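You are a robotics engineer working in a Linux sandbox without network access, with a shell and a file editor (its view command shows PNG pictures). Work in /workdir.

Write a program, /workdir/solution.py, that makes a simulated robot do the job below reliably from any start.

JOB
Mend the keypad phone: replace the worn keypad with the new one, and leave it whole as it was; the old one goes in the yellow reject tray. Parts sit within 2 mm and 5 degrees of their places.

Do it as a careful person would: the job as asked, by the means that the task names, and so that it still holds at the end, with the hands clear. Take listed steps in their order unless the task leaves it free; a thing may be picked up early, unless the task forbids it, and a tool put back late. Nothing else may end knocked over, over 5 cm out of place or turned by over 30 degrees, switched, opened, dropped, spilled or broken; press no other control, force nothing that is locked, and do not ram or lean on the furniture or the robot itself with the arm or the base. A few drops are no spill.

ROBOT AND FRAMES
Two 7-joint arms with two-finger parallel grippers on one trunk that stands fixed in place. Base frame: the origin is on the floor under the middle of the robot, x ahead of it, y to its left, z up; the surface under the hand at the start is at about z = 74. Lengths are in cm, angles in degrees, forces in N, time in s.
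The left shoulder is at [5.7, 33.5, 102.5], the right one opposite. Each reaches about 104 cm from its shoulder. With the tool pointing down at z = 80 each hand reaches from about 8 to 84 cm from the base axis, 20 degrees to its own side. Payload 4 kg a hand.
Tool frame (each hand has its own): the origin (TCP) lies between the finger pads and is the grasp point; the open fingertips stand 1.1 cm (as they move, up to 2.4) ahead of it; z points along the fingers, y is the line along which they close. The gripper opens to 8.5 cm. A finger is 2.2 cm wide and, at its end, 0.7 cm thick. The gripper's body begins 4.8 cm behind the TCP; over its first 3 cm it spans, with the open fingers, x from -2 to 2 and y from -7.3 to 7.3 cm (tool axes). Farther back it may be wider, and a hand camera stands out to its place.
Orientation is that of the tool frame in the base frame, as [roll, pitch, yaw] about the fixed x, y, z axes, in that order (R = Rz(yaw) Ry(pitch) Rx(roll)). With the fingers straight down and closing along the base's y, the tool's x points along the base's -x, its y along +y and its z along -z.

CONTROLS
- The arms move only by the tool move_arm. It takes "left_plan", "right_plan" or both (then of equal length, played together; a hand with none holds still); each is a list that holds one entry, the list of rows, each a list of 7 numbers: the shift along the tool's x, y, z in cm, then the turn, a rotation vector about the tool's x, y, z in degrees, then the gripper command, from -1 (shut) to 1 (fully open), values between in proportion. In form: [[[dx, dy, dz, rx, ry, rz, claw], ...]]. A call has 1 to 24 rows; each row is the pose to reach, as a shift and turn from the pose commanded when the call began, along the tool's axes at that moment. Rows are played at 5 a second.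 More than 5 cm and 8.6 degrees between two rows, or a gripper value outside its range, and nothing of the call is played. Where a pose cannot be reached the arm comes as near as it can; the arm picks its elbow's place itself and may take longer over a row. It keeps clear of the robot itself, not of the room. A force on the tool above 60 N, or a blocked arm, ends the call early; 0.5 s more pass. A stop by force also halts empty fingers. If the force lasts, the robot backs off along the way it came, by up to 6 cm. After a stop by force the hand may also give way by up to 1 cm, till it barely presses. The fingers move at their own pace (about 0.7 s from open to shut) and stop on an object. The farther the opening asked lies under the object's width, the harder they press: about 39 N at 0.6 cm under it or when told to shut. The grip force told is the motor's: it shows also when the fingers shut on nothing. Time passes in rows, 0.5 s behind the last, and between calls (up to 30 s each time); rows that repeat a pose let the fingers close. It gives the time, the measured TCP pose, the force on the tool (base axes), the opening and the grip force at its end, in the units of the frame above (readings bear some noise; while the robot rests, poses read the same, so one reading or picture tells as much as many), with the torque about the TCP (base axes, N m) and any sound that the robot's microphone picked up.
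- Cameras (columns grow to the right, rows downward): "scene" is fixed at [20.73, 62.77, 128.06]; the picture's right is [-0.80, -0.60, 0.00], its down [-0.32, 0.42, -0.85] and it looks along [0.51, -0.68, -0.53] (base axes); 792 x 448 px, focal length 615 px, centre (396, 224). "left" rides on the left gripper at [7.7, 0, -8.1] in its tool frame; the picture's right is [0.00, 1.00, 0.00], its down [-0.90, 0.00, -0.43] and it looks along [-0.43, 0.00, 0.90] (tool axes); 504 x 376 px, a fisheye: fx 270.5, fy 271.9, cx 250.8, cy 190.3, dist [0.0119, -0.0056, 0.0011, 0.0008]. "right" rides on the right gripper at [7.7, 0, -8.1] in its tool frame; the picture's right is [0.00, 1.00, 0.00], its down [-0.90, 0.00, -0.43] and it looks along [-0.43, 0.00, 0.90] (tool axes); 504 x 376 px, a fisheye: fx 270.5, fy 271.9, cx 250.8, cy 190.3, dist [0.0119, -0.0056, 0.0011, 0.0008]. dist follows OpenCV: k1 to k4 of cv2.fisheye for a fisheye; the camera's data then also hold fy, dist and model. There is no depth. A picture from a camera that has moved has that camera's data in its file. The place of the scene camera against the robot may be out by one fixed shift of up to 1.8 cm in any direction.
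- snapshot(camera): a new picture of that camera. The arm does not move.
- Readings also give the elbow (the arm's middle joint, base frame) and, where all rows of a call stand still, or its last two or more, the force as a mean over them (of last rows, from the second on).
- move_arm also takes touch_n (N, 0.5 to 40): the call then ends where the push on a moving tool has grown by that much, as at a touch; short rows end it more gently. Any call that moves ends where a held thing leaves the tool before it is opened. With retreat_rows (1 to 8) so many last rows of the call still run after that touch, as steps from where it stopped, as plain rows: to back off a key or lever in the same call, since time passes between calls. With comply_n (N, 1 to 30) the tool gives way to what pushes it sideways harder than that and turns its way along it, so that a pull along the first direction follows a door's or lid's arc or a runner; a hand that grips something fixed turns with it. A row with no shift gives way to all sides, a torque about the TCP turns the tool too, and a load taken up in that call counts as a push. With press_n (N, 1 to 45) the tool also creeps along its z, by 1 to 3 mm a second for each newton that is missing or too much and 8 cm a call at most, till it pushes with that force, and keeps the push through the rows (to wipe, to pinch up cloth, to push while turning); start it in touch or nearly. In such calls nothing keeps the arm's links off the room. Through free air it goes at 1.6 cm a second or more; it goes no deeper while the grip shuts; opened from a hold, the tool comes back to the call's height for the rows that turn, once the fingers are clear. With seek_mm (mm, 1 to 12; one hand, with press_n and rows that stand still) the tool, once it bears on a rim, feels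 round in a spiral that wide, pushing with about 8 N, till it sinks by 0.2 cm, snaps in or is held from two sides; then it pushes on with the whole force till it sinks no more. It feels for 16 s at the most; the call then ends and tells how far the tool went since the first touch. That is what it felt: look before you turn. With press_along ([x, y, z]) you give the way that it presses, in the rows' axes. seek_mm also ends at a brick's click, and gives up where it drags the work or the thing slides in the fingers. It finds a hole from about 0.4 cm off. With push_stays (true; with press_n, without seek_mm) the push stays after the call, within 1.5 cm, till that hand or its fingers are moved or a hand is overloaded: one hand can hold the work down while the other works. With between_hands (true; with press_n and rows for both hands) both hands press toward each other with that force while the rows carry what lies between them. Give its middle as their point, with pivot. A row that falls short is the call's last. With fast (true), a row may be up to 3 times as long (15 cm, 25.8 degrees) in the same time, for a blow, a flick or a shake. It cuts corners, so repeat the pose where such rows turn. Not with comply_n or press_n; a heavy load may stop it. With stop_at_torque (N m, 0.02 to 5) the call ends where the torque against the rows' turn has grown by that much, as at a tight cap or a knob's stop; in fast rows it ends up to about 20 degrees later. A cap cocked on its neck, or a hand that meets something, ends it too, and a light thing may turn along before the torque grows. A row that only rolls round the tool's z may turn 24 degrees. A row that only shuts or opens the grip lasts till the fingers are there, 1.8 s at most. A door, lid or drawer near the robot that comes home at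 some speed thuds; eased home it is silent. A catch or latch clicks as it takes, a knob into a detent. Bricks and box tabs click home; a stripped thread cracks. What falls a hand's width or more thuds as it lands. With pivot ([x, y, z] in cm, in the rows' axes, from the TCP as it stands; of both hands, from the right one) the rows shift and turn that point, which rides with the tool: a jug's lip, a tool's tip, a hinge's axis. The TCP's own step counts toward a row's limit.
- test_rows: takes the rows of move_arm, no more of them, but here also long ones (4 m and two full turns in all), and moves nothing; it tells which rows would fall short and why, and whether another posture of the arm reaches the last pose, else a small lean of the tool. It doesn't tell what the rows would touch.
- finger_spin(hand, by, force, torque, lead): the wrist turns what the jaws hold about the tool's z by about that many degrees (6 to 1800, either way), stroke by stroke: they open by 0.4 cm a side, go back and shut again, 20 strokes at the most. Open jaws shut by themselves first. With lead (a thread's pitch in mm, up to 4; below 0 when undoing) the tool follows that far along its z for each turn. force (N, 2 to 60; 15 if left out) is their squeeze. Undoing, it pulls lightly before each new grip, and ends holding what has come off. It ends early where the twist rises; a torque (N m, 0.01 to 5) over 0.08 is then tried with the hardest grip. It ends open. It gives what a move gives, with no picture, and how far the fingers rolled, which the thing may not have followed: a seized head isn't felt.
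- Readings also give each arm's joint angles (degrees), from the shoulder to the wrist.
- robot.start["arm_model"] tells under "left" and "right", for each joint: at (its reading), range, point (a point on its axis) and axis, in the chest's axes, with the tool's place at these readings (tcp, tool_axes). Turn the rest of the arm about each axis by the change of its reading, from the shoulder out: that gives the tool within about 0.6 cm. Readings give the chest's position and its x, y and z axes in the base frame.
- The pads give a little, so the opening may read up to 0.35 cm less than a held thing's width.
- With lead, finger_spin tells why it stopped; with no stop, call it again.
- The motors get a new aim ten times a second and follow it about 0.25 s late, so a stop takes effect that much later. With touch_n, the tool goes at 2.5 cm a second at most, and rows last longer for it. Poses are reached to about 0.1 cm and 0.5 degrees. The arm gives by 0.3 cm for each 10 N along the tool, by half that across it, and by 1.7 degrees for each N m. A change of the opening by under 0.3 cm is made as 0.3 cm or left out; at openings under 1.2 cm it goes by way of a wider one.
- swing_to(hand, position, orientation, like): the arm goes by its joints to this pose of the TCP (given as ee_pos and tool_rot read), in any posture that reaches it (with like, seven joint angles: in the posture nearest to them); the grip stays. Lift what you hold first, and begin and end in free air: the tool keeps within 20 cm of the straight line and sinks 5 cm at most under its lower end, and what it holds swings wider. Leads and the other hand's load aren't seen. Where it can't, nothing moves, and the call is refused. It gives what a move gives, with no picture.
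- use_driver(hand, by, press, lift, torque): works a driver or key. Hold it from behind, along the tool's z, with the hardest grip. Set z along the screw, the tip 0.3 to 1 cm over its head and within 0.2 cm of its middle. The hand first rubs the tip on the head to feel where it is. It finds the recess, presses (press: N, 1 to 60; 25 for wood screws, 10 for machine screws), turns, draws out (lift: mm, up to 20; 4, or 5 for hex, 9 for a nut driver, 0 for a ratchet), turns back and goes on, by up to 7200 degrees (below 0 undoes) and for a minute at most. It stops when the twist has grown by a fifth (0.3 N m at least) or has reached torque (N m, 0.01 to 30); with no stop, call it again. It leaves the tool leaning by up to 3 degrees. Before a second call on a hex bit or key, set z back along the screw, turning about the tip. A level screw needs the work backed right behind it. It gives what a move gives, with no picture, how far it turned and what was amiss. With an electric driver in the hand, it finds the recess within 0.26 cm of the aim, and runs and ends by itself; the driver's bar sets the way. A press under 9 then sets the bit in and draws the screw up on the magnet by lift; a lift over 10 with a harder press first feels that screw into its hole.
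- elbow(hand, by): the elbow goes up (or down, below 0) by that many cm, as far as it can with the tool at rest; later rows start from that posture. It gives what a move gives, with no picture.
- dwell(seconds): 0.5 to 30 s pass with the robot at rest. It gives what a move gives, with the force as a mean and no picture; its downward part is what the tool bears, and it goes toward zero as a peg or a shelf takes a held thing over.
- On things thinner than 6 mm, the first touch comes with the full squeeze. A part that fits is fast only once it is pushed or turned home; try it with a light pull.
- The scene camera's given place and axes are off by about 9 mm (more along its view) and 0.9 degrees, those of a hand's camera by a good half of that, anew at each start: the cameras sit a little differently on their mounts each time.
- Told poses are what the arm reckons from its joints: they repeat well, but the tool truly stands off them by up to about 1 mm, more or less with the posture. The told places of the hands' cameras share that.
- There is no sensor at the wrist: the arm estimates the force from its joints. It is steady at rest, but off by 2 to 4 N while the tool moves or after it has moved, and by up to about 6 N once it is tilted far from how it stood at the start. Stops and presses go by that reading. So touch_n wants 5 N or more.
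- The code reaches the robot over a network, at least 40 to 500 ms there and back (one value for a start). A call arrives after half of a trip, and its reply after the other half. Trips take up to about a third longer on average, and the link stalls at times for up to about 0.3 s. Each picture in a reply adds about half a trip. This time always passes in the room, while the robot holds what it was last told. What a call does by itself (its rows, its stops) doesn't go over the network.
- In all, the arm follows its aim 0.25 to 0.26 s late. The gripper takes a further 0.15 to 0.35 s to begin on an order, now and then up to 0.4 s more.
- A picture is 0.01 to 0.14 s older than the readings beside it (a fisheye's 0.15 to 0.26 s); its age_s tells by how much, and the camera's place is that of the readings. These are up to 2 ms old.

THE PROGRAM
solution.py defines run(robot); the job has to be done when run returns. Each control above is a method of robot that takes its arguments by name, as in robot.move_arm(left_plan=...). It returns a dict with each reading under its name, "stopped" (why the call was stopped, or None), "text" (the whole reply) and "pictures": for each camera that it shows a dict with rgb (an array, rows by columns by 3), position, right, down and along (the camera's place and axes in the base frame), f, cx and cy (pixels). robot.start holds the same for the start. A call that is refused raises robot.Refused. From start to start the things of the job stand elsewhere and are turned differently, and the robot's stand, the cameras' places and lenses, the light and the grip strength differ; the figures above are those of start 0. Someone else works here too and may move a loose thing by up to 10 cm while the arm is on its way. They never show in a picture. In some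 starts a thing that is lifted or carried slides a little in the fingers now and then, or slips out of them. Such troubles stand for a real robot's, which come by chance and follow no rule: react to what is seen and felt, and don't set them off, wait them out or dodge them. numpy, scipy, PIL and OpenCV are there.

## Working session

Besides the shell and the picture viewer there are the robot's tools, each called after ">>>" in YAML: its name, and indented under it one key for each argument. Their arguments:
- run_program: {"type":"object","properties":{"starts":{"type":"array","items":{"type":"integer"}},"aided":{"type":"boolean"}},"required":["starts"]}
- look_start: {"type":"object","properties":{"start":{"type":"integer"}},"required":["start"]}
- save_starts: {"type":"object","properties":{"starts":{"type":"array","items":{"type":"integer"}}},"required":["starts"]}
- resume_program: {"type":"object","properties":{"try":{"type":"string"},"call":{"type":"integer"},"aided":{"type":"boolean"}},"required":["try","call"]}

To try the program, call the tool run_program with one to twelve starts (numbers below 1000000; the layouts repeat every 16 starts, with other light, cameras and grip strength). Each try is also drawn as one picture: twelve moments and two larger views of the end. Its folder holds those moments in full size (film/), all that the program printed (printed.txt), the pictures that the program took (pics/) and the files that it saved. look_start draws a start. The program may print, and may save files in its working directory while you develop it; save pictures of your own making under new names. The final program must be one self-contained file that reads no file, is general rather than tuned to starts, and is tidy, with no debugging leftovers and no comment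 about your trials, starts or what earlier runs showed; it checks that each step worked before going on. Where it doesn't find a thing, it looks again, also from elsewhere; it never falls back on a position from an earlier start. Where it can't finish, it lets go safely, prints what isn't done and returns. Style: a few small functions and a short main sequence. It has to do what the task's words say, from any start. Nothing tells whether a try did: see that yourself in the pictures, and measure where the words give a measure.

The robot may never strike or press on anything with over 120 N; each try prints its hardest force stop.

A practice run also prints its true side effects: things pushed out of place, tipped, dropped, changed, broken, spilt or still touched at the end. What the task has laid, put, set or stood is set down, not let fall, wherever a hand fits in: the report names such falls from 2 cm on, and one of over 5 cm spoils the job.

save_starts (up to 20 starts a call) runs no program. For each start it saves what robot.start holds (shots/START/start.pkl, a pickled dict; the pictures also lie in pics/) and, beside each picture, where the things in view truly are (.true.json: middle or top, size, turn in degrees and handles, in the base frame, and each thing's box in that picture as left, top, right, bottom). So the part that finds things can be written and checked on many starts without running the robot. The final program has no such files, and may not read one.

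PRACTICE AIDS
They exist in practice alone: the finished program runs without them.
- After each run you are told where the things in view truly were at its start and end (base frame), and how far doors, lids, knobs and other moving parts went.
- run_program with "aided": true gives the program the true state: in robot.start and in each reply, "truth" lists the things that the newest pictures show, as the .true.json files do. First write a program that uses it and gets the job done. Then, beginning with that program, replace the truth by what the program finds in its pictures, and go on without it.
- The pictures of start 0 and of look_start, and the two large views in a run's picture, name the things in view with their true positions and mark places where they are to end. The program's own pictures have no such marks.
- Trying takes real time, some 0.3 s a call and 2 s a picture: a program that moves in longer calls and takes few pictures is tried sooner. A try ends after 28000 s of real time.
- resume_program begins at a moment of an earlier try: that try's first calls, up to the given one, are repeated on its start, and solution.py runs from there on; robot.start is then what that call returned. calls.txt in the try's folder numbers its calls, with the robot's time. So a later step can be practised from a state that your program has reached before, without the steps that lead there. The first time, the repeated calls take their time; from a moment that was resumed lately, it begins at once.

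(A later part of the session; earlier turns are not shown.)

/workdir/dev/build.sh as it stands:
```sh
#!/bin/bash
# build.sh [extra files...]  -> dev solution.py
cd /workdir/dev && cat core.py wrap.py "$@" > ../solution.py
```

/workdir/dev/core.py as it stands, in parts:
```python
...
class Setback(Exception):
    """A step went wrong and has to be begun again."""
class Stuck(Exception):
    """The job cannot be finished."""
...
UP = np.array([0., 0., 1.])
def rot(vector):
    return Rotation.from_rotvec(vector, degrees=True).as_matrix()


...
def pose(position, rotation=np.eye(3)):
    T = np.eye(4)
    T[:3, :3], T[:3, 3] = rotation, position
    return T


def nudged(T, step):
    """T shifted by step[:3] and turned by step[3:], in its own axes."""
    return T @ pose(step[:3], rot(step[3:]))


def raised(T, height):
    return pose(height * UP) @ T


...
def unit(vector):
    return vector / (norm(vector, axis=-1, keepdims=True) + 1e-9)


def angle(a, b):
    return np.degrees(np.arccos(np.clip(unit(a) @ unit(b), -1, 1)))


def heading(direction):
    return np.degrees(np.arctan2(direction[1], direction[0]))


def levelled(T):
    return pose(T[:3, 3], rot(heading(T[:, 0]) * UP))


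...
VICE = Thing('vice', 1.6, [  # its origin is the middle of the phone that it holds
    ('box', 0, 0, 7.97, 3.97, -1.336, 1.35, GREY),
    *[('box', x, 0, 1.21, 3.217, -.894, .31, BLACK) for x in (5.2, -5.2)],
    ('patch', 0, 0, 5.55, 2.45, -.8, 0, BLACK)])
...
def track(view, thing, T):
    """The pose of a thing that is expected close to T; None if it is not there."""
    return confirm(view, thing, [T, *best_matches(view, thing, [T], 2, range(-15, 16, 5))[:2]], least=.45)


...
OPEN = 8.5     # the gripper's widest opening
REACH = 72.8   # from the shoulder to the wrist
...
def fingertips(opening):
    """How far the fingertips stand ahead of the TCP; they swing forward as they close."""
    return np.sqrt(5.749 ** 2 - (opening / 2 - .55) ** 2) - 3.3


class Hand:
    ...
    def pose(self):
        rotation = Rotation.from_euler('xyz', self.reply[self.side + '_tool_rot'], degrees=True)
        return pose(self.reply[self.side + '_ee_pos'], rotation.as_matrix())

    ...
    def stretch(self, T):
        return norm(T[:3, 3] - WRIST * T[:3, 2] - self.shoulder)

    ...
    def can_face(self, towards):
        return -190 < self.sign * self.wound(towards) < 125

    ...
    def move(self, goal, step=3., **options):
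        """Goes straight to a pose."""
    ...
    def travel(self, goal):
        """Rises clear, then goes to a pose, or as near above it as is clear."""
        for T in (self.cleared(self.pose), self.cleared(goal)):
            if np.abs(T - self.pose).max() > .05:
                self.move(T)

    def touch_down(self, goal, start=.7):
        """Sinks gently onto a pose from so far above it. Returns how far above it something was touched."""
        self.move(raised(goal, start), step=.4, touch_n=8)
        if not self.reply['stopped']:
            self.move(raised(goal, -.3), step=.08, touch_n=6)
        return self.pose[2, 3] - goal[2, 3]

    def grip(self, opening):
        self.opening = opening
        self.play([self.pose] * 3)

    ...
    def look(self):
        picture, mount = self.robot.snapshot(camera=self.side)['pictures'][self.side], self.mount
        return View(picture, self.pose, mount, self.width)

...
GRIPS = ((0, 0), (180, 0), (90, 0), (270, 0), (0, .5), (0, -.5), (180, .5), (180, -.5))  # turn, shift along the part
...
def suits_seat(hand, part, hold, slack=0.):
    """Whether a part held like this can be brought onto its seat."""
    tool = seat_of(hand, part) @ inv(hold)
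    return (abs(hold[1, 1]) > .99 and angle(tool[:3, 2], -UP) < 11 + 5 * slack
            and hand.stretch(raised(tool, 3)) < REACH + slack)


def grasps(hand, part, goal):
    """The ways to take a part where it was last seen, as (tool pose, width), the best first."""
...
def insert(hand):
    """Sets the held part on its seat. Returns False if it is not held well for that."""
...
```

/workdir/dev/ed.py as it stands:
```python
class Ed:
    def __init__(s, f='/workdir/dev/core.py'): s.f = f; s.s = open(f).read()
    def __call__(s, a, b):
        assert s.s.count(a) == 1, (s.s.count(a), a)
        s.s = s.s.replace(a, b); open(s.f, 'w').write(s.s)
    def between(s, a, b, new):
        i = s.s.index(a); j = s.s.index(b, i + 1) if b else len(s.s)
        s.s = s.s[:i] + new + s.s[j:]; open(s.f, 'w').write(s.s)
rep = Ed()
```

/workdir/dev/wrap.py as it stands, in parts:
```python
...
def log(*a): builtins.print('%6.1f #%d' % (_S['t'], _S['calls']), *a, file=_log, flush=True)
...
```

```bash
cd /workdir && grep -n "" runs/023_start2/log.txt | sed -n '/PICK new keypad/,$p' | cut -c1-190 | sed -n 1,48p; echo; sed -n '/PICK back shell/,$p' runs/023_start2/log.txt | tail -32 | cut -c1-190
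```

```text
60: 225.0 #108 PICK new keypad w 3.84 hold [0.05 0.   2.18] [ 0.1   0.1  -0.19] stretch 70.5
61: 227.8 #110    !! ['stopped in row 5 (right hand): the held thing left the tool; the commanded pose is now the measured one']
62: 227.8 #110    !! stopped stopped in row 5 (right hand): the held thing left the tool; the commanded pose is now the measured one
63: 227.8 #110 PRINT Starting over: the new keypad slipped out.
64: 230.0 #113    find vice [60.53 -3.52 77.65] yaw -90.0 tilt 0.0 q 1.00 | true [60.5, -4.7, 75.7] -90.0 0 | pic 27
65: 232.0 #115    find new keypad None q 0.29 | true [60.8, 5.0, 76.4] -90.0 50 | pic 28
66: 246.1 #118    find new keypad None q 0.43 | true [60.8, 5.0, 76.4] -90.0 50 | pic 29
67: 256.6 #120    find new keypad [60.75  4.96 76.52] yaw -89.6 tilt 50.0 q 0.97 | true [60.8, 5.0, 76.4] -90.0 50 | pic 30
68: 274.4 #123    find new keypad None q 0.55 | true [60.8, 5.0, 76.4] -90.0 50 | pic 31
69: 288.7 #126    find new keypad [60.75  5.01 76.54] yaw -90.0 tilt 50.0 q 0.98 | true [60.8, 5.0, 76.4] -90.0 50 | pic 32
70: 300.1 #128    find new keypad [60.83  4.99 76.46] yaw -89.9 tilt 50.0 q 1.00 | true [60.8, 5.0, 76.4] -90.0 50 | pic 33
71: 313.4 #133    grip 3.0 -> 3.84 31.3 [0.7, 0.8, 2.2] z 78.70
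72: 315.3 #134 PICK new keypad w 3.84 hold [0.03 0.   2.24] [-0.09 50.1  -0.23] stretch 67.7
73: 319.2 #137    track new keypad None q 0.41 | true [37.5, -3.5, 80.1] -90.0 30 | pic 34
74: 319.2 #137    hold new keypad None [-0.  0.  0.] [0. 0. 0.] w 3.84
75: 326.0 #139    touch_down gap -0.15 xy err [ 0.01 -0.  ] [-0.1, 1.9, 4.4] lean 20 stretch 36.9 free
76: 328.0 #140    grip 4.64 -> 4.64 0.1 [0.5, 2.2, 0.0] z 77.48
77: 328.0 #140    release at [37.52 -4.28 77.48]
78: 331.7 #143    find vice [60.53 -3.52 77.65] yaw -89.9 tilt 0.0 q 0.99 | true [60.5, -4.7, 75.7] -90.0 0 | pic 35
79: 334.8 #145    find new keypad [37.55 -3.94 74.27] yaw -90.3 tilt 0.0 q 0.96 | true [37.5, -4.0, 74.4] -90.0 0 | pic 36
80: 344.5 #149    grip 3.0 -> 3.84 31.3 [0.5, 0.3, 0.2] z 76.44
81: 346.4 #150 PICK new keypad w 3.84 hold [0.06 0.   2.17] [-0.5   0.3  -0.42] stretch 43.6
82: 350.2 #153    track new keypad [60.64 -0.7  79.29] yaw -90.7 tilt 0.2 q 0.92 | true [60.6, -0.7, 79.3] -91.0 2 | pic 37
83: 350.2 #153    hold new keypad None [-0.04  0.01  0.08] [ 0.   -0.   -0.55] w 3.84
84: 356.2 #156    touch_down gap 0.21 xy err [-0.02  0.04] [-1.2, -0.3, 0.6] lean 1 stretch 63.9 stopped
85: 373.5 #157    !! ['the right tool went since the first touch: [-0.04, 0.0, 0.02]']
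86: 375.5 #158    grip 4.64 -> 4.64 0.1 [-0.9, -0.4, -1.2] z 79.17
87: 375.5 #158    release at [60.43 -0.6  79.17]
88: 378.5 #161    find vice [60.55 -3.51 77.65] yaw -90.1 tilt 0.0 q 0.98 | true [60.5, -4.7, 75.7] -90.0 0 | pic 38
89: 380.3 #163    find new keypad [60.5  -0.62 76.81] yaw -89.8 tilt 0.0 q 1.00 | true [60.5, -0.6, 76.8] -90.0 0 | pic 39
90: 380.3 #163 SEAT new keypad True [-0.01 -0.05 -0.02] [-0.   -0.    0.27]
91: 383.8 #166    find vice [60.52 -3.48 77.65] yaw -90.0 tilt 0.0 q 0.98 | true [60.5, -4.7, 75.7] -90.0 0 | pic 40
92: 386.3 #168    find circuit board [46.54 -3.44 74.38] yaw -90.0 tilt 0.0 q 1.00 | true [46.5, -3.4, 74.4] -90.0 0 | pic 41
93: 395.2 #172    grip 3.0 -> 4.0 27.9 [-0.4, 0.7, 1.6] z 76.30
94: 397.1 #173 PICK circuit board w 4.0 hold [0.02 0.   1.92] [-0.1  -0.4   0.15] stretch 51.0
95: 400.1 #176    track circuit board [60.51 -3.44 79.13] yaw -89.9 tilt 0.0 q 0.85 | true [60.5, -3.5, 79.1] -90.0 0 | pic 42
96: 400.1 #176    hold circuit board None [-0.    0.01  0.06] [ 0.   -0.    0.25] w 4.0
97: 406.9 #179    touch_down gap -0.01 xy err [0.05 0.01] [0.0, 0.1, -0.1] lean 0 stretch 62.9 stopped
98: 408.4 #180    grip 4.8 -> 4.8 0.0 [-0.2, 0.0, -0.7] z 79.50
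99: 408.4 #180    release at [60.55 -3.44 79.5 ]
100: 410.4 #183    find vice [60.52 -3.53 77.65] yaw -90.0 tilt 0.0 q 0.99 | true [60.5, -4.7, 75.7] -90.0 0 | pic 43
101: 412.2 #185    find circuit board [60.56 -3.52 77.73] yaw -89.9 tilt 0.0 q 0.90 | true [60.5, -3.5, 77.6] -90.0 0 | pic 44
102: 412.2 #185 SEAT circuit board True [-0.01  0.04  0.08] [-0.    0.    0.13]
103: 414.8 #187    find vice [60.53 -3.53 77.65] yaw -90.0 tilt 0.0 q 0.99 | true [60.5, -4.7, 75.7] -90.0 0 | pic 45
104: 417.8 #189    find battery [46.56  9.49 74.31] yaw -89.8 tilt 0.0 q 0.97 | true [46.5, 9.5, 74.3] -90.0 0 | pic 46
105: 425.4 #192    grip 2.4 -> 3.4 27.7 [0.5, 0.1, 0.5] z 76.36
106: 427.2 #193 PICK battery w 3.4 hold [0.06 0.   2.05] [0.2  0.2  0.31] stretch 59.5
107: 430.7 #196    track battery [60.58 -2.15 78.96] yaw -89.7 tilt 0.3 q 0.78 | true [60.5, -2.2, 79.0] -90.0 0 | pic 47

 427.2 #193 PICK battery w 3.4 hold [0.06 0.   2.05] [0.2  0.2  0.31] stretch 59.5
 430.7 #196    track battery [60.58 -2.15 78.96] yaw -89.7 tilt 0.3 q 0.78 | true [60.5, -2.2, 79.0] -90.0 0 | pic 47
 430.7 #196    hold battery None [-0.09  0.01 -0.06] [ 0.   -0.    0.55] w 3.4
 437.2 #199    touch_down gap -0.07 xy err [0.02 0.07] [-0.5, 0.5, 2.9] lean 0 stretch 63.6 free
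 438.8 #200    grip 4.2 -> 4.2 0.1 [-0.9, 0.6, -0.8] z 79.75
 438.8 #200    release at [60.51 -2.15 79.75]
 441.4 #203    find vice [60.51 -3.5  77.65] yaw -90.0 tilt 0.0 q 0.99 | true [60.5, -4.7, 75.7] -90.0 0 | pic 48
 443.2 #205    find battery [60.59 -2.11 77.94] yaw -90.0 tilt 0.0 q 0.94 | true [60.5, -2.1, 77.9] -90.0 0 | pic 49
 443.2 #205 SEAT battery True [0.   0.08 0.02] [-0.   -0.    0.04]
 445.5 #207    find vice [60.55 -3.52 77.65] yaw -90.0 tilt 0.0 q 0.99 | true [60.5, -4.7, 75.7] -90.0 0 | pic 50
 448.4 #209    find back shell [ 46.57 -16.56  74.79] yaw -90.2 tilt 0.0 q 1.00 | true [46.5, -16.6, 74.8] -90.0 0 | pic 51
 457.8 #213    grip 3.79 -> 4.8 29.4 [-0.4, 0.8, 0.7] z 76.41
 459.6 #214 PICK back shell w 4.8 hold [0.03 0.   1.62] [ 0.3  -0.2   0.05] stretch 44.8
 463.1 #217    track back shell [60.54 -3.45 79.56] yaw -89.6 tilt 0.1 q 0.89 | true [60.5, -3.5, 79.6] -90.0 0 | pic 52
 463.1 #217    hold back shell None [-0.04  0.01  0.04] [ 0.  -0.   0.2] w 4.8
 468.0 #220    touch_down gap 0.60 xy err [0.03 0.04] [0.3, 0.5, -0.8] lean 0 stretch 63.0 stopped
 484.1 #221    !! ['the right tool went since the first touch: [-0.03, -0.01, 0.0]']
 484.1 #221    !! stopped stopped in row 3 (right hand): it sank and bears again, or is held from two sides; the commanded pose is now the measured one
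 485.6 #222    grip 5.6 -> 5.6 0.1 [0.4, 0.6, -1.4] z 79.34
 485.6 #222    release at [60.52 -3.47 79.34]
 488.2 #225    find vice [60.54 -3.48 77.65] yaw -90.0 tilt 0.0 q 0.81 | true [60.5, -4.7, 75.7] -90.0 0 | pic 53
 490.0 #227    find back shell [60.57 -3.52 77.84] yaw -89.4 tilt 0.6 q 1.00 | true [60.5, -3.5, 77.7] -90.0 0 | pic 54
 490.0 #227 SEAT back shell True [0.04 0.03 0.19] [ 0.11 -0.56  0.55]
 499.1 #230    touch_down gap 1.08 xy err [-0.01 -0.04] [-1.0, 2.0, 1.3] lean 0 stretch 63.0 stopped
 501.4 #231    !! ['heard: snap']
 504.6 #234    find reject tray [ 69.1 -22.5  76. ] yaw -90.1 tilt 0.0 q 0.94 | true [69.0, -22.5, 75.7] -90.0 0 | pic 55
 509.1 #236    find worn keypad [ 69.1  -22.48  75.1 ] yaw 10.0 tilt 0.0 q 0.92 | true [69.2, -22.5, 75.4] 10.0 0 | pic 56
 509.1 #236 DONE worn keypad
 509.1 #236 PRINT The phone is mended.
 513.4 #238 joints left [ -66.    33.  -104.4   56.5   24.6   77.4  118.4] [ 10.   59.2 -48.4  98.4  53.6 102.3 147.2]
 513.4 #238 joints right [ -65.9   34.8 -100.3   31.4    6.4   10.  -152.9] [ 42.2  69.9  -7.2 121.9  56.7  91.9 142.9]
 513.4 #238 END cpu 89 pics 57
```

```bash
cd /workdir && for s in 5 9 12 3; do echo == $s; grep -A8 "PICK new keypad" runs/023_start$s/log.txt | cut -c1-230; grep -B2 "PICK new keypad" runs/023_start$s/log.txt | head -2 | cut -c1-200;  grep -B1 "PICK worn keypad" runs/023_start$s/log.txt | cut -c1-200; done
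```

```text
== 5
 194.8 #105 PICK new keypad w 3.84 hold [-0.04  0.    2.17] [-0.3  -0.1   0.03] stretch 55.3
 197.6 #108    track new keypad [60.42  9.23 79.17] yaw -89.1 tilt 0.2 q 0.90 | true [60.5, 9.2, 79.1] -90.0 1 | pic 27
 197.6 #108    hold new keypad None [ 0.17 -0.03  0.14] [0.   0.   0.49] w 3.84
 203.5 #111    touch_down gap 0.27 xy err [-0.02 -0.01] [-1.2, 1.2, 2.2] lean 0 stretch 60.0 stopped
 220.7 #112    !! ['the left tool went since the first touch: [-0.09, 0.03, 0.01]']
 222.7 #113    grip 4.64 -> 4.72 0.1 [-1.8, 0.3, 0.6] z 79.08
 222.7 #113    release at [60.41  9.59 79.08]
 225.0 #116    find vice [60.46  6.52 77.61] yaw -89.7 tilt 0.0 q 0.98 | true [60.5, 5.3, 75.7] -90.0 0 | pic 28
 226.7 #118    find new keypad [60.5   9.56 76.78] yaw -89.6 tilt 0.0 q 1.00 | true [60.5, 9.5, 76.8] -90.0 0 | pic 29
 183.9 #100    find new keypad [59.5  21.65 75.61] yaw -89.6 tilt 0.0 q 1.00 | true [59.5, 21.5, 75.7] -90.0 0 | pic 26
 193.1 #104    grip 3.0 -> 3.84 40.7 [-2.0, 1.2, 1.0] z 77.78
 156.2 #82    grip 3.0 -> 3.84 33.4 [-1.4, 0.6, 3.5] z 79.08
 158.0 #83 PICK worn keypad w 3.84 hold [-0.05  0.    2.35] [ 0.    0.   -0.03] stretch 60.4
== 9
 197.4 #105 PICK new keypad w 3.84 hold [-0.    0.    2.12] [-0.   -0.1  -0.01] stretch 60.2
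 200.2 #108    track new keypad [65.45  9.52 79.02] yaw -89.9 tilt 0.4 q 0.92 | true [65.5, 9.4, 79.2] -90.0 0 | pic 28
 200.2 #108    hold new keypad None [-0.03 -0.   -0.02] [ 0.   -0.    0.02] w 3.84
 205.9 #111    touch_down gap 0.24 xy err [0.03 0.02] [0.2, 0.9, -1.7] lean 0 stretch 64.7 stopped
 223.2 #112    !! ['the left tool went since the first touch: [-0.08, -0.01, 0.0]']
 225.2 #113    grip 4.64 -> 4.72 0.1 [0.4, -0.5, -0.7] z 78.97
 225.2 #113    release at [65.44  9.47 78.97]
 227.6 #116    find vice [65.57  6.56 77.52] yaw -90.1 tilt 0.0 q 1.00 | true [65.5, 5.3, 75.7] -90.0 0 | pic 29
 229.3 #118    find new keypad [65.48  9.52 76.65] yaw -90.2 tilt 0.0 q 1.00 | true [65.5, 9.4, 76.8] -90.0 0 | pic 30
 187.9 #101    find new keypad [64.46 21.6  75.52] yaw -90.0 tilt 0.0 q 0.97 | true [64.5, 21.5, 75.7] -90.0 0 | pic 27
 195.6 #104    grip 3.0 -> 3.84 35.5 [1.0, -1.8, 0.5] z 77.64
 160.1 #83    grip 3.0 -> 3.84 36.1 [-0.7, 2.0, 4.2] z 78.99
 161.9 #84 PICK worn keypad w 3.84 hold [-0.05  0.    2.34] [0.   0.   0.16] stretch 64.9
== 12
 213.4 #104 PICK new keypad w 3.89 hold [-0.09  0.    2.13] [ 0.1 -0.3 -0.1] stretch 60.8
 216.3 #107    track new keypad [65.53  4.45 79.13] yaw -89.9 tilt 2.1 q 0.90 | true [65.5, 4.4, 79.2] -90.0 2 | pic 27
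 216.3 #107    hold new keypad None [-0.01  0.01  0.01] [1.81 0.51 0.12] w 3.89
 222.8 #110    touch_down gap 0.23 xy err [ 0.06 -0.01] [3.0, 1.6, -1.5] lean 2 stretch 66.8 stopped
 240.2 #111    !! ['the left tool went since the first touch: [-0.1, 0.15, -0.02]']
 242.1 #112    grip 4.69 -> 4.75 0.0 [-0.3, 1.0, -2.0] z 79.16
 242.1 #112    release at [65.53  4.44 79.16]
 244.6 #115    find vice [65.54  1.55 77.64] yaw -89.9 tilt 0.0 q 0.96 | true [65.5, 0.3, 75.7] -90.0 0 | pic 28
 246.7 #117    find new keypad [65.5   4.46 76.76] yaw -89.8 tilt 0.0 q 0.99 | true [65.5, 4.4, 76.8] -90.0 0 | pic 29
 202.3 #99    find new keypad [64.51 16.57 75.59] yaw -89.9 tilt 0.0 q 1.00 | true [64.5, 16.5, 75.7] -90.0 0 | pic 26
 211.5 #103    grip 3.0 -> 3.89 22.4 [1.1, 0.4, -2.4] z 77.72
 172.6 #81    grip 3.0 -> 3.89 24.8 [-0.4, 0.5, 2.0] z 79.09
 174.5 #82 PICK worn keypad w 3.84 hold [0.05 0.   2.29] [-0.1   0.   -0.11] stretch 65.9
== 3
 212.1 #107 PICK new keypad w 3.84 hold [0.02 0.   2.18] [ 0.1  -0.1  -0.29] stretch 54.2
 214.9 #110    track new keypad [60.41 14.34 79.06] yaw -89.9 tilt 0.0 q 0.92 | true [60.4, 14.3, 79.1] -90.0 0 | pic 27
 214.9 #110    hold new keypad None [ 0.01 -0.    0.04] [-0.   -0.    0.08] w 3.84
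 221.4 #113    touch_down gap 0.10 xy err [0.07 0.04] [-2.5, 0.4, 9.6] lean 0 stretch 58.0 free
 223.4 #114    grip 4.64 -> 4.64 0.1 [-0.3, -0.8, 2.4] z 79.05
 223.4 #114    release at [60.52 14.47 79.05]
 225.8 #117    find vice [60.47 11.56 77.62] yaw -89.9 tilt 0.0 q 0.99 | true [60.5, 10.3, 75.7] -90.0 0 | pic 28
 227.5 #119    find new keypad [60.5  14.42 76.76] yaw -90.0 tilt 0.0 q 0.98 | true [60.5, 14.4, 76.8] -90.0 0 | pic 29
 227.5 #119 SEAT new keypad True [ 0.02  0.04 -0.04] [-0.   -0.   -0.08]
 200.9 #101    find new keypad [59.43 26.56 75.57] yaw -90.0 tilt 0.0 q 0.95 | true [59.5, 26.5, 75.7] -90.0 0 | pic 26
 210.3 #106    grip 3.0 -> 3.84 34.9 [-0.5, 0.5, 3.2] z 77.75
 173.3 #83    grip 3.0 -> 3.84 34.6 [-1.1, -0.6, 4.9] z 79.06
 175.1 #84 PICK worn keypad w 3.84 hold [-0.02  0.    2.23] [ 0.1  -0.   -0.22] stretch 58.1
```

```bash
cd /workdir && cat runs/02[1-3]_*/log.txt | grep touch_down | awk '{for(i=1;i<=NF;i++) if($i=="gap") print $(i+1), $NF}' | sort -n | awk '{printf "%s%s ", $1, ($2=="free"?"f":"s")}'; echo; grep -h calibrated runs/02[2-3]_*/log.txt | cut -c1-140; grep -h "find worn keypad" runs/023_*/log.txt | grep 75.4 | cut -c1-140 | head -12
```

```text
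-0.38f -0.36f -0.36f -0.34f -0.33f -0.33f -0.32f -0.31f -0.31f -0.30f -0.29f -0.29f -0.27f -0.25f -0.24f -0.24f -0.21f -0.19f -0.18f -0.15f -0.15f -0.14f -0.12f -0.10f -0.10f -0.10f -0.10f -0.10f -0.10s -0.09f -0.09f -0.09f -0.09f -0.09s -0.08f -0.08f -0.08f -0.08f -0.07f -0.07f -0.07f -0.07f -0.07f -0.07s -0.06f -0.06f -0.06f -0.06f -0.06f -0.06f -0.06s -0.06s -0.06s -0.05f -0.05f -0.05f -0.05f -0.05f -0.05f -0.05f -0.05f -0.04f -0.04f -0.04f -0.04f -0.04f -0.04f -0.04f -0.04f -0.04f -0.04f -0.04f -0.04f -0.04s -0.04s -0.04s -0.04s -0.03f -0.03f -0.03s -0.03s -0.02f -0.02f -0.02f -0.02f -0.02s -0.02s -0.02s -0.02s -0.01f -0.01f -0.01f -0.01f -0.01s -0.01s -0.01s -0.01s -0.01s -0.00f -0.00s -0.00s -0.00s 0.00f 0.00s 0.00s 0.00s 0.00s 0.01f 0.01s 0.02f 0.02s 0.03s 0.03s 0.03s 0.04f 0.04s 0.04s 0.04s 0.05f 0.06f 0.07s 0.08f 0.08s 0.08s 0.09f 0.09s 0.09s 0.09s 0.10f 0.10s 0.11s 0.11s 0.11s 0.11s 0.11s 0.11s 0.12f 0.12s 0.12s 0.12s 0.12s 0.12s 0.13f 0.13s 0.13s 0.13s 0.14s 0.15s 0.16s 0.17s 0.18s 0.20s 0.20s 0.20s 0.21s 0.22s 0.23s 0.24s 0.25s 0.27s 0.27s 0.29s 0.45s 0.55s 0.56s 0.59s 0.60s 0.65s 0.66s 0.74s 0.76s 0.98s 0.99s 0.99s 1.01s 1.03s 1.04s 1.05s 1.05s 1.05s 1.06s 1.06s 1.06s 1.06s 1.07s 1.07s 1.07s 1.07s 1.07s 1.08s 1.08s 1.08s 1.08s 1.08s 1.08s 1.09s 1.12s 1.14s 1.38s 1.39s 1.40s 1.43s 1.49s 1.52s 1.86s 
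  50.6 #22 calibrated left [ 7.7  -0.35 -8.44] [-0.44  0.    0.9 ] [60.42 11.53 77.59] yaw -90.0 tilt 0.0
  63.1 #27 calibrated right [ 7.18  0.1  -8.32] [-0.43  0.01  0.9 ] [70.49 -3.46 77.64] yaw -89.8 tilt 0.0
  54.8 #23 calibrated left [ 7.27 -0.2  -7.84] [-0.42  0.01  0.91] [70.56  6.62 77.58] yaw -89.9 tilt 0.0
  59.8 #24 calibrated right [ 7.07  0.42 -8.12] [-0.43  0.    0.9 ] [60.48 -8.51 77.6 ] yaw -89.9 tilt 0.0
  54.3 #23 calibrated left [ 7.44  0.17 -7.83] [-0.43  0.    0.9 ] [65.48  1.59 77.7 ] yaw -90.1 tilt 0.0
  56.0 #22 calibrated left [ 7.32 -0.24 -8.54] [-0.43 -0.    0.9 ] [65.51  1.53 77.64] yaw -89.9 tilt 0.0
  66.9 #25 calibrated right [ 7.44 -0.61 -8.34] [-0.43  0.    0.9 ] [70.5  -3.48 77.63] yaw -89.8 tilt 0.0
  49.8 #23 calibrated left [ 7.24  0.16 -8.13] [-0.43  0.01  0.9 ] [65.53  1.54 77.62] yaw -90.0 tilt 0.0
  61.5 #22 calibrated left [ 8.01  0.4  -8.54] [-0.44 -0.01  0.9 ] [70.49 11.45 77.57] yaw -90.1 tilt 0.0
  58.3 #24 calibrated right [ 8.01 -0.18 -9.07] [-0.43  0.    0.9 ] [60.52 -3.51 77.65] yaw -90.0 tilt 0.0
  62.7 #23 calibrated left [ 7.6  -0.34 -8.17] [-0.43  0.01  0.9 ] [60.46 11.54 77.62] yaw -90.0 tilt 0.0
  65.1 #25 calibrated right [ 7.75  0.09 -8.18] [-0.43  0.    0.9 ] [60.52 -3.54 77.66] yaw -90.0 tilt 0.0
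  47.9 #22 calibrated left [ 8.08  0.02 -8.53] [-0.44 -0.    0.9 ] [60.51  6.57 77.61] yaw -89.7 tilt 0.0
  56.1 #23 calibrated left [ 7.95 -0.24 -7.65] [-0.43  0.    0.9 ] [65.47  6.53 77.58] yaw -89.9 tilt 0.0
  62.4 #25 calibrated right [ 7.48  0.33 -8.06] [-0.42  0.    0.91] [65.46 -8.54 77.5 ] yaw -90.1 tilt 0.0
  48.0 #22 calibrated left [ 7.36  0.38 -8.48] [-0.43  0.    0.9 ] [65.49  6.6  77.53] yaw -90.1 tilt 0.0
 190.8 #95    find worn keypad [ 74.25 -17.63  75.33] yaw -36.9 tilt 0.0 q 0.96 | true [74.3, -17.7, 75.4] -37.0 0 | pic 24
 395.7 #219    find worn keypad [ 74.23 -17.62  75.19] yaw -36.8 tilt 0.0 q 0.98 | true [74.3, -17.7, 75.4] -37.0 0 | pic 52
 194.7 #95    find worn keypad [ 74.21 -17.59  75.17] yaw -36.5 tilt 0.0 q 0.94 | true [74.2, -17.6, 75.4] -37.0 0 | pic 24
 368.3 #189    find worn keypad [ 74.21 -17.62  75.19] yaw -36.3 tilt 0.0 q 0.96 | true [74.2, -17.6, 75.4] -37.0 0 | pic 46
 236.8 #103    find worn keypad [ 79.43 -22.47  75.12] yaw 8.8 tilt 0.0 q 0.91 | true [79.5, -22.4, 75.4] 9.0 0 | pic 24
 453.7 #214    find worn keypad [ 79.42 -22.47  75.07] yaw 8.6 tilt 0.0 q 0.92 | true [79.5, -22.4, 75.4] 9.0 0 | pic 49
 188.1 #98    find worn keypad [ 74.3  -17.62  75.3 ] yaw -36.9 tilt 0.0 q 0.98 | true [74.2, -17.7, 75.4] -37.0 0 | pic 24
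 361.6 #193    find worn keypad [ 74.32 -17.63  75.23] yaw -36.8 tilt 0.0 q 0.99 | true [74.3, -17.7, 75.4] -37.0 0 | pic 46
 199.2 #97    find worn keypad [79.33 -7.77 75.2 ] yaw -29.6 tilt 0.0 q 0.97 | true [79.3, -7.7, 75.4] -30.0 0 | pic 24
 417.4 #215    find worn keypad [79.3  -7.73 75.04] yaw -29.7 tilt 0.0 q 0.98 | true [79.4, -7.7, 75.4] -30.0 0 | pic 49
 206.2 #99    find worn keypad [ 69.15 -22.47  75.21] yaw 9.9 tilt 0.0 q 0.90 | true [69.2, -22.5, 75.4] 10.0 0 | pic 24
 509.1 #236    find worn keypad [ 69.1  -22.48  75.1 ] yaw 10.0 tilt 0.0 q 0.92 | true [69.2, -22.5, 75.4] 10.0 0 | pic 56
```

```bash
cd /workdir && grep -B12 -A12 "missed the back" runs/023_start9/log.txt | cut -c1-170; echo; grep -B4 -A12 "missed the back" runs/023_start15/log.txt | cut -c1-170; echo;  grep -B4 -A8 "PRINT Starting" runs/023_start10/log.txt | cut -c1-170; grep -B4 -A8 "PRINT Starting" runs/023_start8/log.txt | cut -c1-170
```

```text
 278.7 #150    track battery [65.57  8.05 79.08] yaw -90.1 tilt 0.1 q 0.78 | true [65.6, 7.9, 79.2] -90.0 0 | pic 38
 278.7 #150    hold battery None [-0.05  0.    0.03] [-0.   -0.    0.08] w 3.4
 284.9 #153    touch_down gap -0.04 xy err [-0.01  0.  ] [0.7, 0.7, 0.9] lean 0 stretch 65.5 free
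 287.2 #154    grip 4.2 -> 4.2 0.0 [0.9, 0.6, -1.3] z 79.83
 287.2 #154    release at [65.47  7.96 79.83]
 289.6 #157    find vice [65.48  6.57 77.53] yaw -90.1 tilt 0.0 q 1.00 | true [65.5, 5.3, 75.7] -90.0 0 | pic 39
 291.3 #159    find battery [65.47  7.99 77.84] yaw -90.0 tilt 0.0 q 0.94 | true [65.5, 7.9, 77.9] -90.0 0 | pic 40
 291.3 #159 SEAT battery True [-0.02 -0.01  0.04] [ 0.   -0.    0.16]
 293.8 #161    find vice [65.47  6.55 77.53] yaw -90.0 tilt 0.0 q 0.99 | true [65.5, 5.3, 75.7] -90.0 0 | pic 41
 296.6 #163    find back shell [51.51 19.55 74.65] yaw -90.0 tilt 0.0 q 1.00 | true [51.5, 19.5, 74.8] -90.0 0 | pic 42
 306.5 #168    grip 3.79 -> 3.84 0.0 [0.8, -1.9, 0.0] z 76.24
 308.1 #169    grip 5.79 -> 5.83 0.0 [0.8, -2.0, 0.0] z 76.24
 308.1 #169 PRINT Starting over: the fingers missed the back shell.
 312.0 #172    find vice [65.5   6.6  77.53] yaw -90.1 tilt 0.0 q 0.97 | true [65.5, 5.3, 75.7] -90.0 0 | pic 43
 314.9 #174    find back shell [44.13 19.67 74.65] yaw -90.1 tilt 0.0 q 0.96 | true [44.2, 19.6, 74.8] -90.0 0 | pic 44
 318.2 #176    find back shell [44.17 19.65 74.69] yaw -90.1 tilt 0.0 q 1.00 | true [44.2, 19.6, 74.8] -90.0 0 | pic 45
 326.1 #179    grip 3.79 -> 4.8 31.5 [-1.8, 0.4, -0.8] z 76.28
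 327.9 #180 PICK back shell w 4.8 hold [0.1  0.   1.59] [0.1  0.4  0.09] stretch 41.3
 331.7 #183    track back shell [65.42  6.64 79.61] yaw -90.1 tilt 0.1 q 0.91 | true [65.5, 6.6, 79.7] -90.0 0 | pic 46
 331.7 #183    hold back shell None [-0.02 -0.    0.07] [-0.   -0.    0.01] w 4.8
 338.1 #186    touch_down gap 0.11 xy err [0.02 0.03] [0.0, 3.1, -0.2] lean 0 stretch 66.0 stopped
 339.6 #187    grip 5.6 -> 5.59 0.0 [0.2, 3.2, -0.9] z 79.16
 339.6 #187    release at [65.53  6.69 79.16]
 341.8 #190    find vice [65.5   6.57 77.53] yaw -90.2 tilt 0.0 q 0.74 | true [65.5, 5.3, 75.7] -90.0 0 | pic 47
 343.5 #192    find back shell [65.53  6.61 77.65] yaw -90.0 tilt 0.0 q 0.96 | true [65.5, 6.5, 77.7] -90.0 0 | pic 48

 316.5 #161    find vice [70.47 11.44 77.57] yaw -90.1 tilt 0.0 q 1.00 | true [70.5, 10.3, 75.7] -90.0 0 | pic 40
 319.5 #163    find back shell [56.57 24.38 74.77] yaw -90.1 tilt 0.0 q 1.00 | true [56.6, 24.5, 74.8] -90.0 0 | pic 41
 359.7 #181    grip 3.79 -> 3.83 0.0 [0.7, 1.0, 1.4] z 76.38
 361.4 #182    grip 5.79 -> 5.83 0.1 [0.9, 1.0, 1.3] z 76.38
 361.4 #182 PRINT Starting over: the fingers missed the back shell.
 365.0 #185    find vice [70.46 11.39 77.57] yaw -90.1 tilt 0.0 q 0.98 | true [70.5, 10.3, 75.7] -90.0 0 | pic 42
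 368.1 #187    find back shell [57.9  17.78 74.78] yaw -88.1 tilt 0.0 q 0.93 | true [57.9, 17.8, 74.8] -88.0 0 | pic 43
 371.6 #189    find back shell [57.94 17.79 74.72] yaw -88.3 tilt 0.0 q 1.00 | true [57.9, 17.8, 74.8] -88.0 0 | pic 44
 380.6 #193    grip 3.79 -> 4.81 34.5 [2.7, 0.8, 2.0] z 76.35
 382.5 #194 PICK back shell w 4.81 hold [0.02 0.   1.63] [ 0.    0.   -0.11] stretch 54.3
 385.6 #197    track back shell [70.49 11.39 79.53] yaw -90.1 tilt 0.2 q 0.92 | true [70.5, 11.5, 79.6] -90.0 0 | pic 45
 385.6 #197    hold back shell None [ 0.02 -0.02  0.06] [-0.   -0.   -0.05] w 4.81
 392.4 #200    touch_down gap 0.12 xy err [0.06 0.02] [-0.5, 0.8, 1.0] lean 0 stretch 68.3 stopped
 394.4 #201    grip 5.61 -> 5.59 0.1 [-0.2, 0.5, 0.3] z 79.27
 394.4 #201    release at [70.54 11.45 79.27]
 396.5 #204    find vice [70.5  11.44 77.57] yaw -90.1 tilt 0.0 q 0.82 | true [70.5, 10.3, 75.7] -90.0 0 | pic 46
 398.3 #206    find back shell [70.54 11.4  77.72] yaw -90.0 tilt 0.0 q 1.00 | true [70.5, 11.5, 77.7] -90.0 0 | pic 47

 334.9 #184    grip 3.79 -> 4.81 28.5 [1.5, 0.6, 2.0] z 76.39
 336.7 #185 PICK back shell w 4.81 hold [0.01 0.   1.59] [-0.1   0.1  -0.23] stretch 49.7
 338.0 #186    !! ['stopped in row 3 (left hand): the held thing left the tool; the commanded pose is now the measured one']
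 338.0 #186    !! stopped stopped in row 3 (left hand): the held thing left the tool; the commanded pose is now the measured one
 338.0 #186 PRINT Starting over: the back shell slipped out.
 342.0 #189    find vice [65.46  1.61 77.7 ] yaw -90.1 tilt 0.0 q 1.00 | true [65.5, 0.3, 75.7] -90.0 0 | pic 45
 345.0 #191    find back shell [51.49 14.56 74.81] yaw -96.5 tilt 0.0 q 1.00 | true [51.5, 14.4, 74.8] -96.0 0 | pic 46
 347.9 #193    find back shell [51.52 14.56 74.81] yaw -96.5 tilt 0.0 q 1.00 | true [51.5, 14.4, 74.8] -96.0 0 | pic 47
 357.9 #197    grip 3.79 -> 4.81 29.5 [-0.2, -0.2, 1.7] z 76.39
 359.7 #198 PICK back shell w 4.81 hold [-0.03  0.    1.58] [-0.1  -0.   -0.05] stretch 49.7
 363.3 #201    track back shell [65.54  1.69 79.58] yaw -90.0 tilt 0.1 q 0.92 | true [65.6, 1.6, 79.5] -90.0 0 | pic 48
 363.3 #201    hold back shell None [-0.02 -0.01  0.04] [-0.   -0.    0.04] w 4.81
 370.0 #204    touch_down gap 0.11 xy err [ 0.03 -0.03] [-0.2, 0.6, 2.5] lean 0 stretch 68.0 stopped
 268.6 #131    grip 3.0 -> 4.0 30.6 [-0.2, -0.3, 6.4] z 76.18
 270.5 #132 PICK circuit board w 4.0 hold [-0.04  0.    1.98] [ 0.   -0.   -0.46] stretch 52.3
 273.9 #134    !! ['stopped in row 6 (right hand): the held thing left the tool; the commanded pose is now the measured one']
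 273.9 #134    !! stopped stopped in row 6 (right hand): the held thing left the tool; the commanded pose is now the measured one
 273.9 #134 PRINT Starting over: the circuit board slipped out.
 276.7 #137    find vice [65.46 -8.53 77.5 ] yaw -90.1 tilt 0.0 q 0.99 | true [65.5, -9.7, 75.7] -90.0 0 | pic 32
 278.6 #139    find circuit board [65.49 -8.55 77.55] yaw -90.3 tilt 0.0 q 0.89 | true [65.5, -8.5, 77.6] -90.0 0 | pic 33
 278.6 #139 SEAT circuit board True [0.02 0.03 0.05] [ 0.    0.   -0.19]
 281.6 #141    find vice [65.47 -8.53 77.5 ] yaw -90.1 tilt 0.0 q 0.98 | true [65.5, -9.7, 75.7] -90.0 0 | pic 34
 284.7 #143    find battery [51.51  4.34 74.06] yaw -89.6 tilt 0.0 q 0.96 | true [51.5, 4.4, 74.3] -89.0 0 | pic 35
 292.9 #146    grip 2.4 -> 3.4 31.3 [1.1, -0.1, 2.7] z 76.23
 294.8 #147 PICK battery w 3.4 hold [0.04 0.   2.17] [-0.1   0.    0.09] stretch 59.6
 298.4 #150    track battery [65.44 -7.1  78.92] yaw -90.5 tilt 0.2 q 0.78 | true [65.5, -7.1, 79.1] -90.0 0 | pic 36
```

```bash
cd /workdir/dev && cat > /tmp/e.py <<'EOF'
import sys; sys.path.insert(0, '/workdir/dev')
from ed import rep
rep('''        self.opening, self.seen = OPEN, {}
''', '''        self.opening, self.seen, self.blocked = OPEN, {}, []
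''')
rep('''    seen: where it last saw each thing
''', '''    seen: where it last saw each thing
    blocked: the tool poses at which a grip failed
''')
rep.between('def grasps(', 'def put_down', '''def grasps(hand, part, goal):
    """The ways to take a part where it was last seen, as (cost, tool pose, width)."""
    place = hand.seen[part]
    for rank, (turn, shift) in enumerate(GRIPS):
        width = 2 * part.half[0 if turn % 180 else 1]
        frame = nudged(place, [shift * part.half[0], 0, 0, 0, 0, turn])
        forward = unit(np.cross(frame[:3, 1], UP))
        if width > OPEN - 2 or not hand.can_face(heading(forward)):
            continue
        upright = np.c_[forward, -frame[:3, 1], np.cross(frame[:3, 1], forward)]
        failures = sum(norm(T[:2, 3] - frame[:2, 3]) < .7 and angle(T[:3, 1], upright[:, 1]) < 10 for T in hand.blocked)
        for lean in range(-40, 41, 2):
            tips = frame[:3, 3] + (min(.15, abs(lean) / 52) - part.depth) * UP
            tool = pose(tips, upright @ rot([0, lean, 0])) @ pose(-fingertips(width) * UP)
            if hand.stretch(raised(tool, 4)) < REACH:
                unsuited = goal is VICE and not suits_seat(hand, part, inv(tool) @ place)
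                yield angle(tool[:3, 2], -UP) + 3 * rank + 20 * unsuited + 45 * failures, tool, width


def pick(hand, part, goal):
    options = sorted(grasps(hand, part, goal), key=lambda option: option[0])
    if not options:
        raise Stuck(f'the {part.name} is out of reach')
    _, tool, width = options[0]
    hand.opening = width + .5
    hand.travel(tool @ pose(-2 * UP))
    hand.move(tool @ pose(-1.2 * UP), step=.5, touch_n=8)
    if not hand.reply['stopped']:
        hand.move(tool, step=.3, touch_n=8)
    if hand.pose[2, 3] - tool[2, 3] < .35:
        hand.grip(width - 1)
        if abs(hand.width - width) < .4:
            hand.part, hand.hold, hand.span = part, inv(hand.pose) @ hand.seen[part], width
            hand.hold[1, 3] = 0
            return hand.move(raised(hand.pose, 1.2), step=.3)
        hand.grip(max(width, hand.width) + .5)
    hand.blocked.append(tool @ pose(fingertips(width) * UP))
    raise Setback(f'the fingers did not get hold of the {part.name}')


def check_hold(hand):
    """Measures how the part lies in the fingers now. Returns whether it could be made out."""
    view = hand.look()
    if hand.part.soft:
        view.mount = np.diag([1, 1 / (hand.width / hand.span + .004), 1, 1]) @ view.mount
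    found = track(view, hand.part, hand.pose @ hand.hold)
    if found is not None:
        hand.hold = inv(hand.pose) @ found
    return found is not None


''')
rep('''    check_hold(hand)
    if not suits_seat(hand, part, hand.hold, .4):
        return False
''', '''    if not (check_hold(hand) and suits_seat(hand, part, hand.hold, .4)):
        return False
''')
rep('''    gap = hand.touch_down(tool, start=.9)
    if gap > .17:
''', '''    if hand.touch_down(tool, start=.9) > .3:
''')
EOF
python3 /tmp/e.py
cat > drop.py <<'EOF'

import random, zlib
_R = {}
def FAULT(p, kw):
    side = 'left' if 'left_plan' in kw else 'right'; h = _S.get(side)
    if not _R:
        _R['r'] = random.Random(zlib.crc32(p.start['pictures']['scene']['rgb'].tobytes())); _R['n'] = {}
    if not h or not h.part or len(kw) > 1: return
    rows = kw[side + '_plan'][0]; far = norm(rows[-1][:2])
    key = (h.part.name, norm((h.pose[:2, 3] - h.seen[VICE][:2, 3])) < 5)
    if far < 4 or _R['n'].get(key, 0) >= 1: return
    _R['n'][key] = 1
    if _R['r'].random() > .7: return
    # a place on the way, mostly near the edges of the vice
    n = len(rows); k = _R['r'].randrange(0, n - 1); goal = np.array(rows[-1])
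    f = _R['r'].uniform(.1, .6); f = f if key[1] else 1 - f
    m = max(1, int(np.ceil(f * (n - 1))))
    part = [[*(goal[:6] * f * (i + 1) / m).tolist(), rows[0][6]] for i in range(m)]
    op = 2 * (h.width + .5) / OPEN - 1
    log('FAULT drop', h.part.name, 'f %.2f' % f)
    part += [part[-1][:6] + [op]] * 3
    r = p.r.move_arm(**{side + '_plan': [part]}); h.reply = r
    pt, h.part = h.part, None; h.seen[pt] = levelled(h.pose @ h.hold); h.opening = h.width
    raise Setback('induced drop')
EOF
./build.sh drop.py
```

```text
(no output)
```

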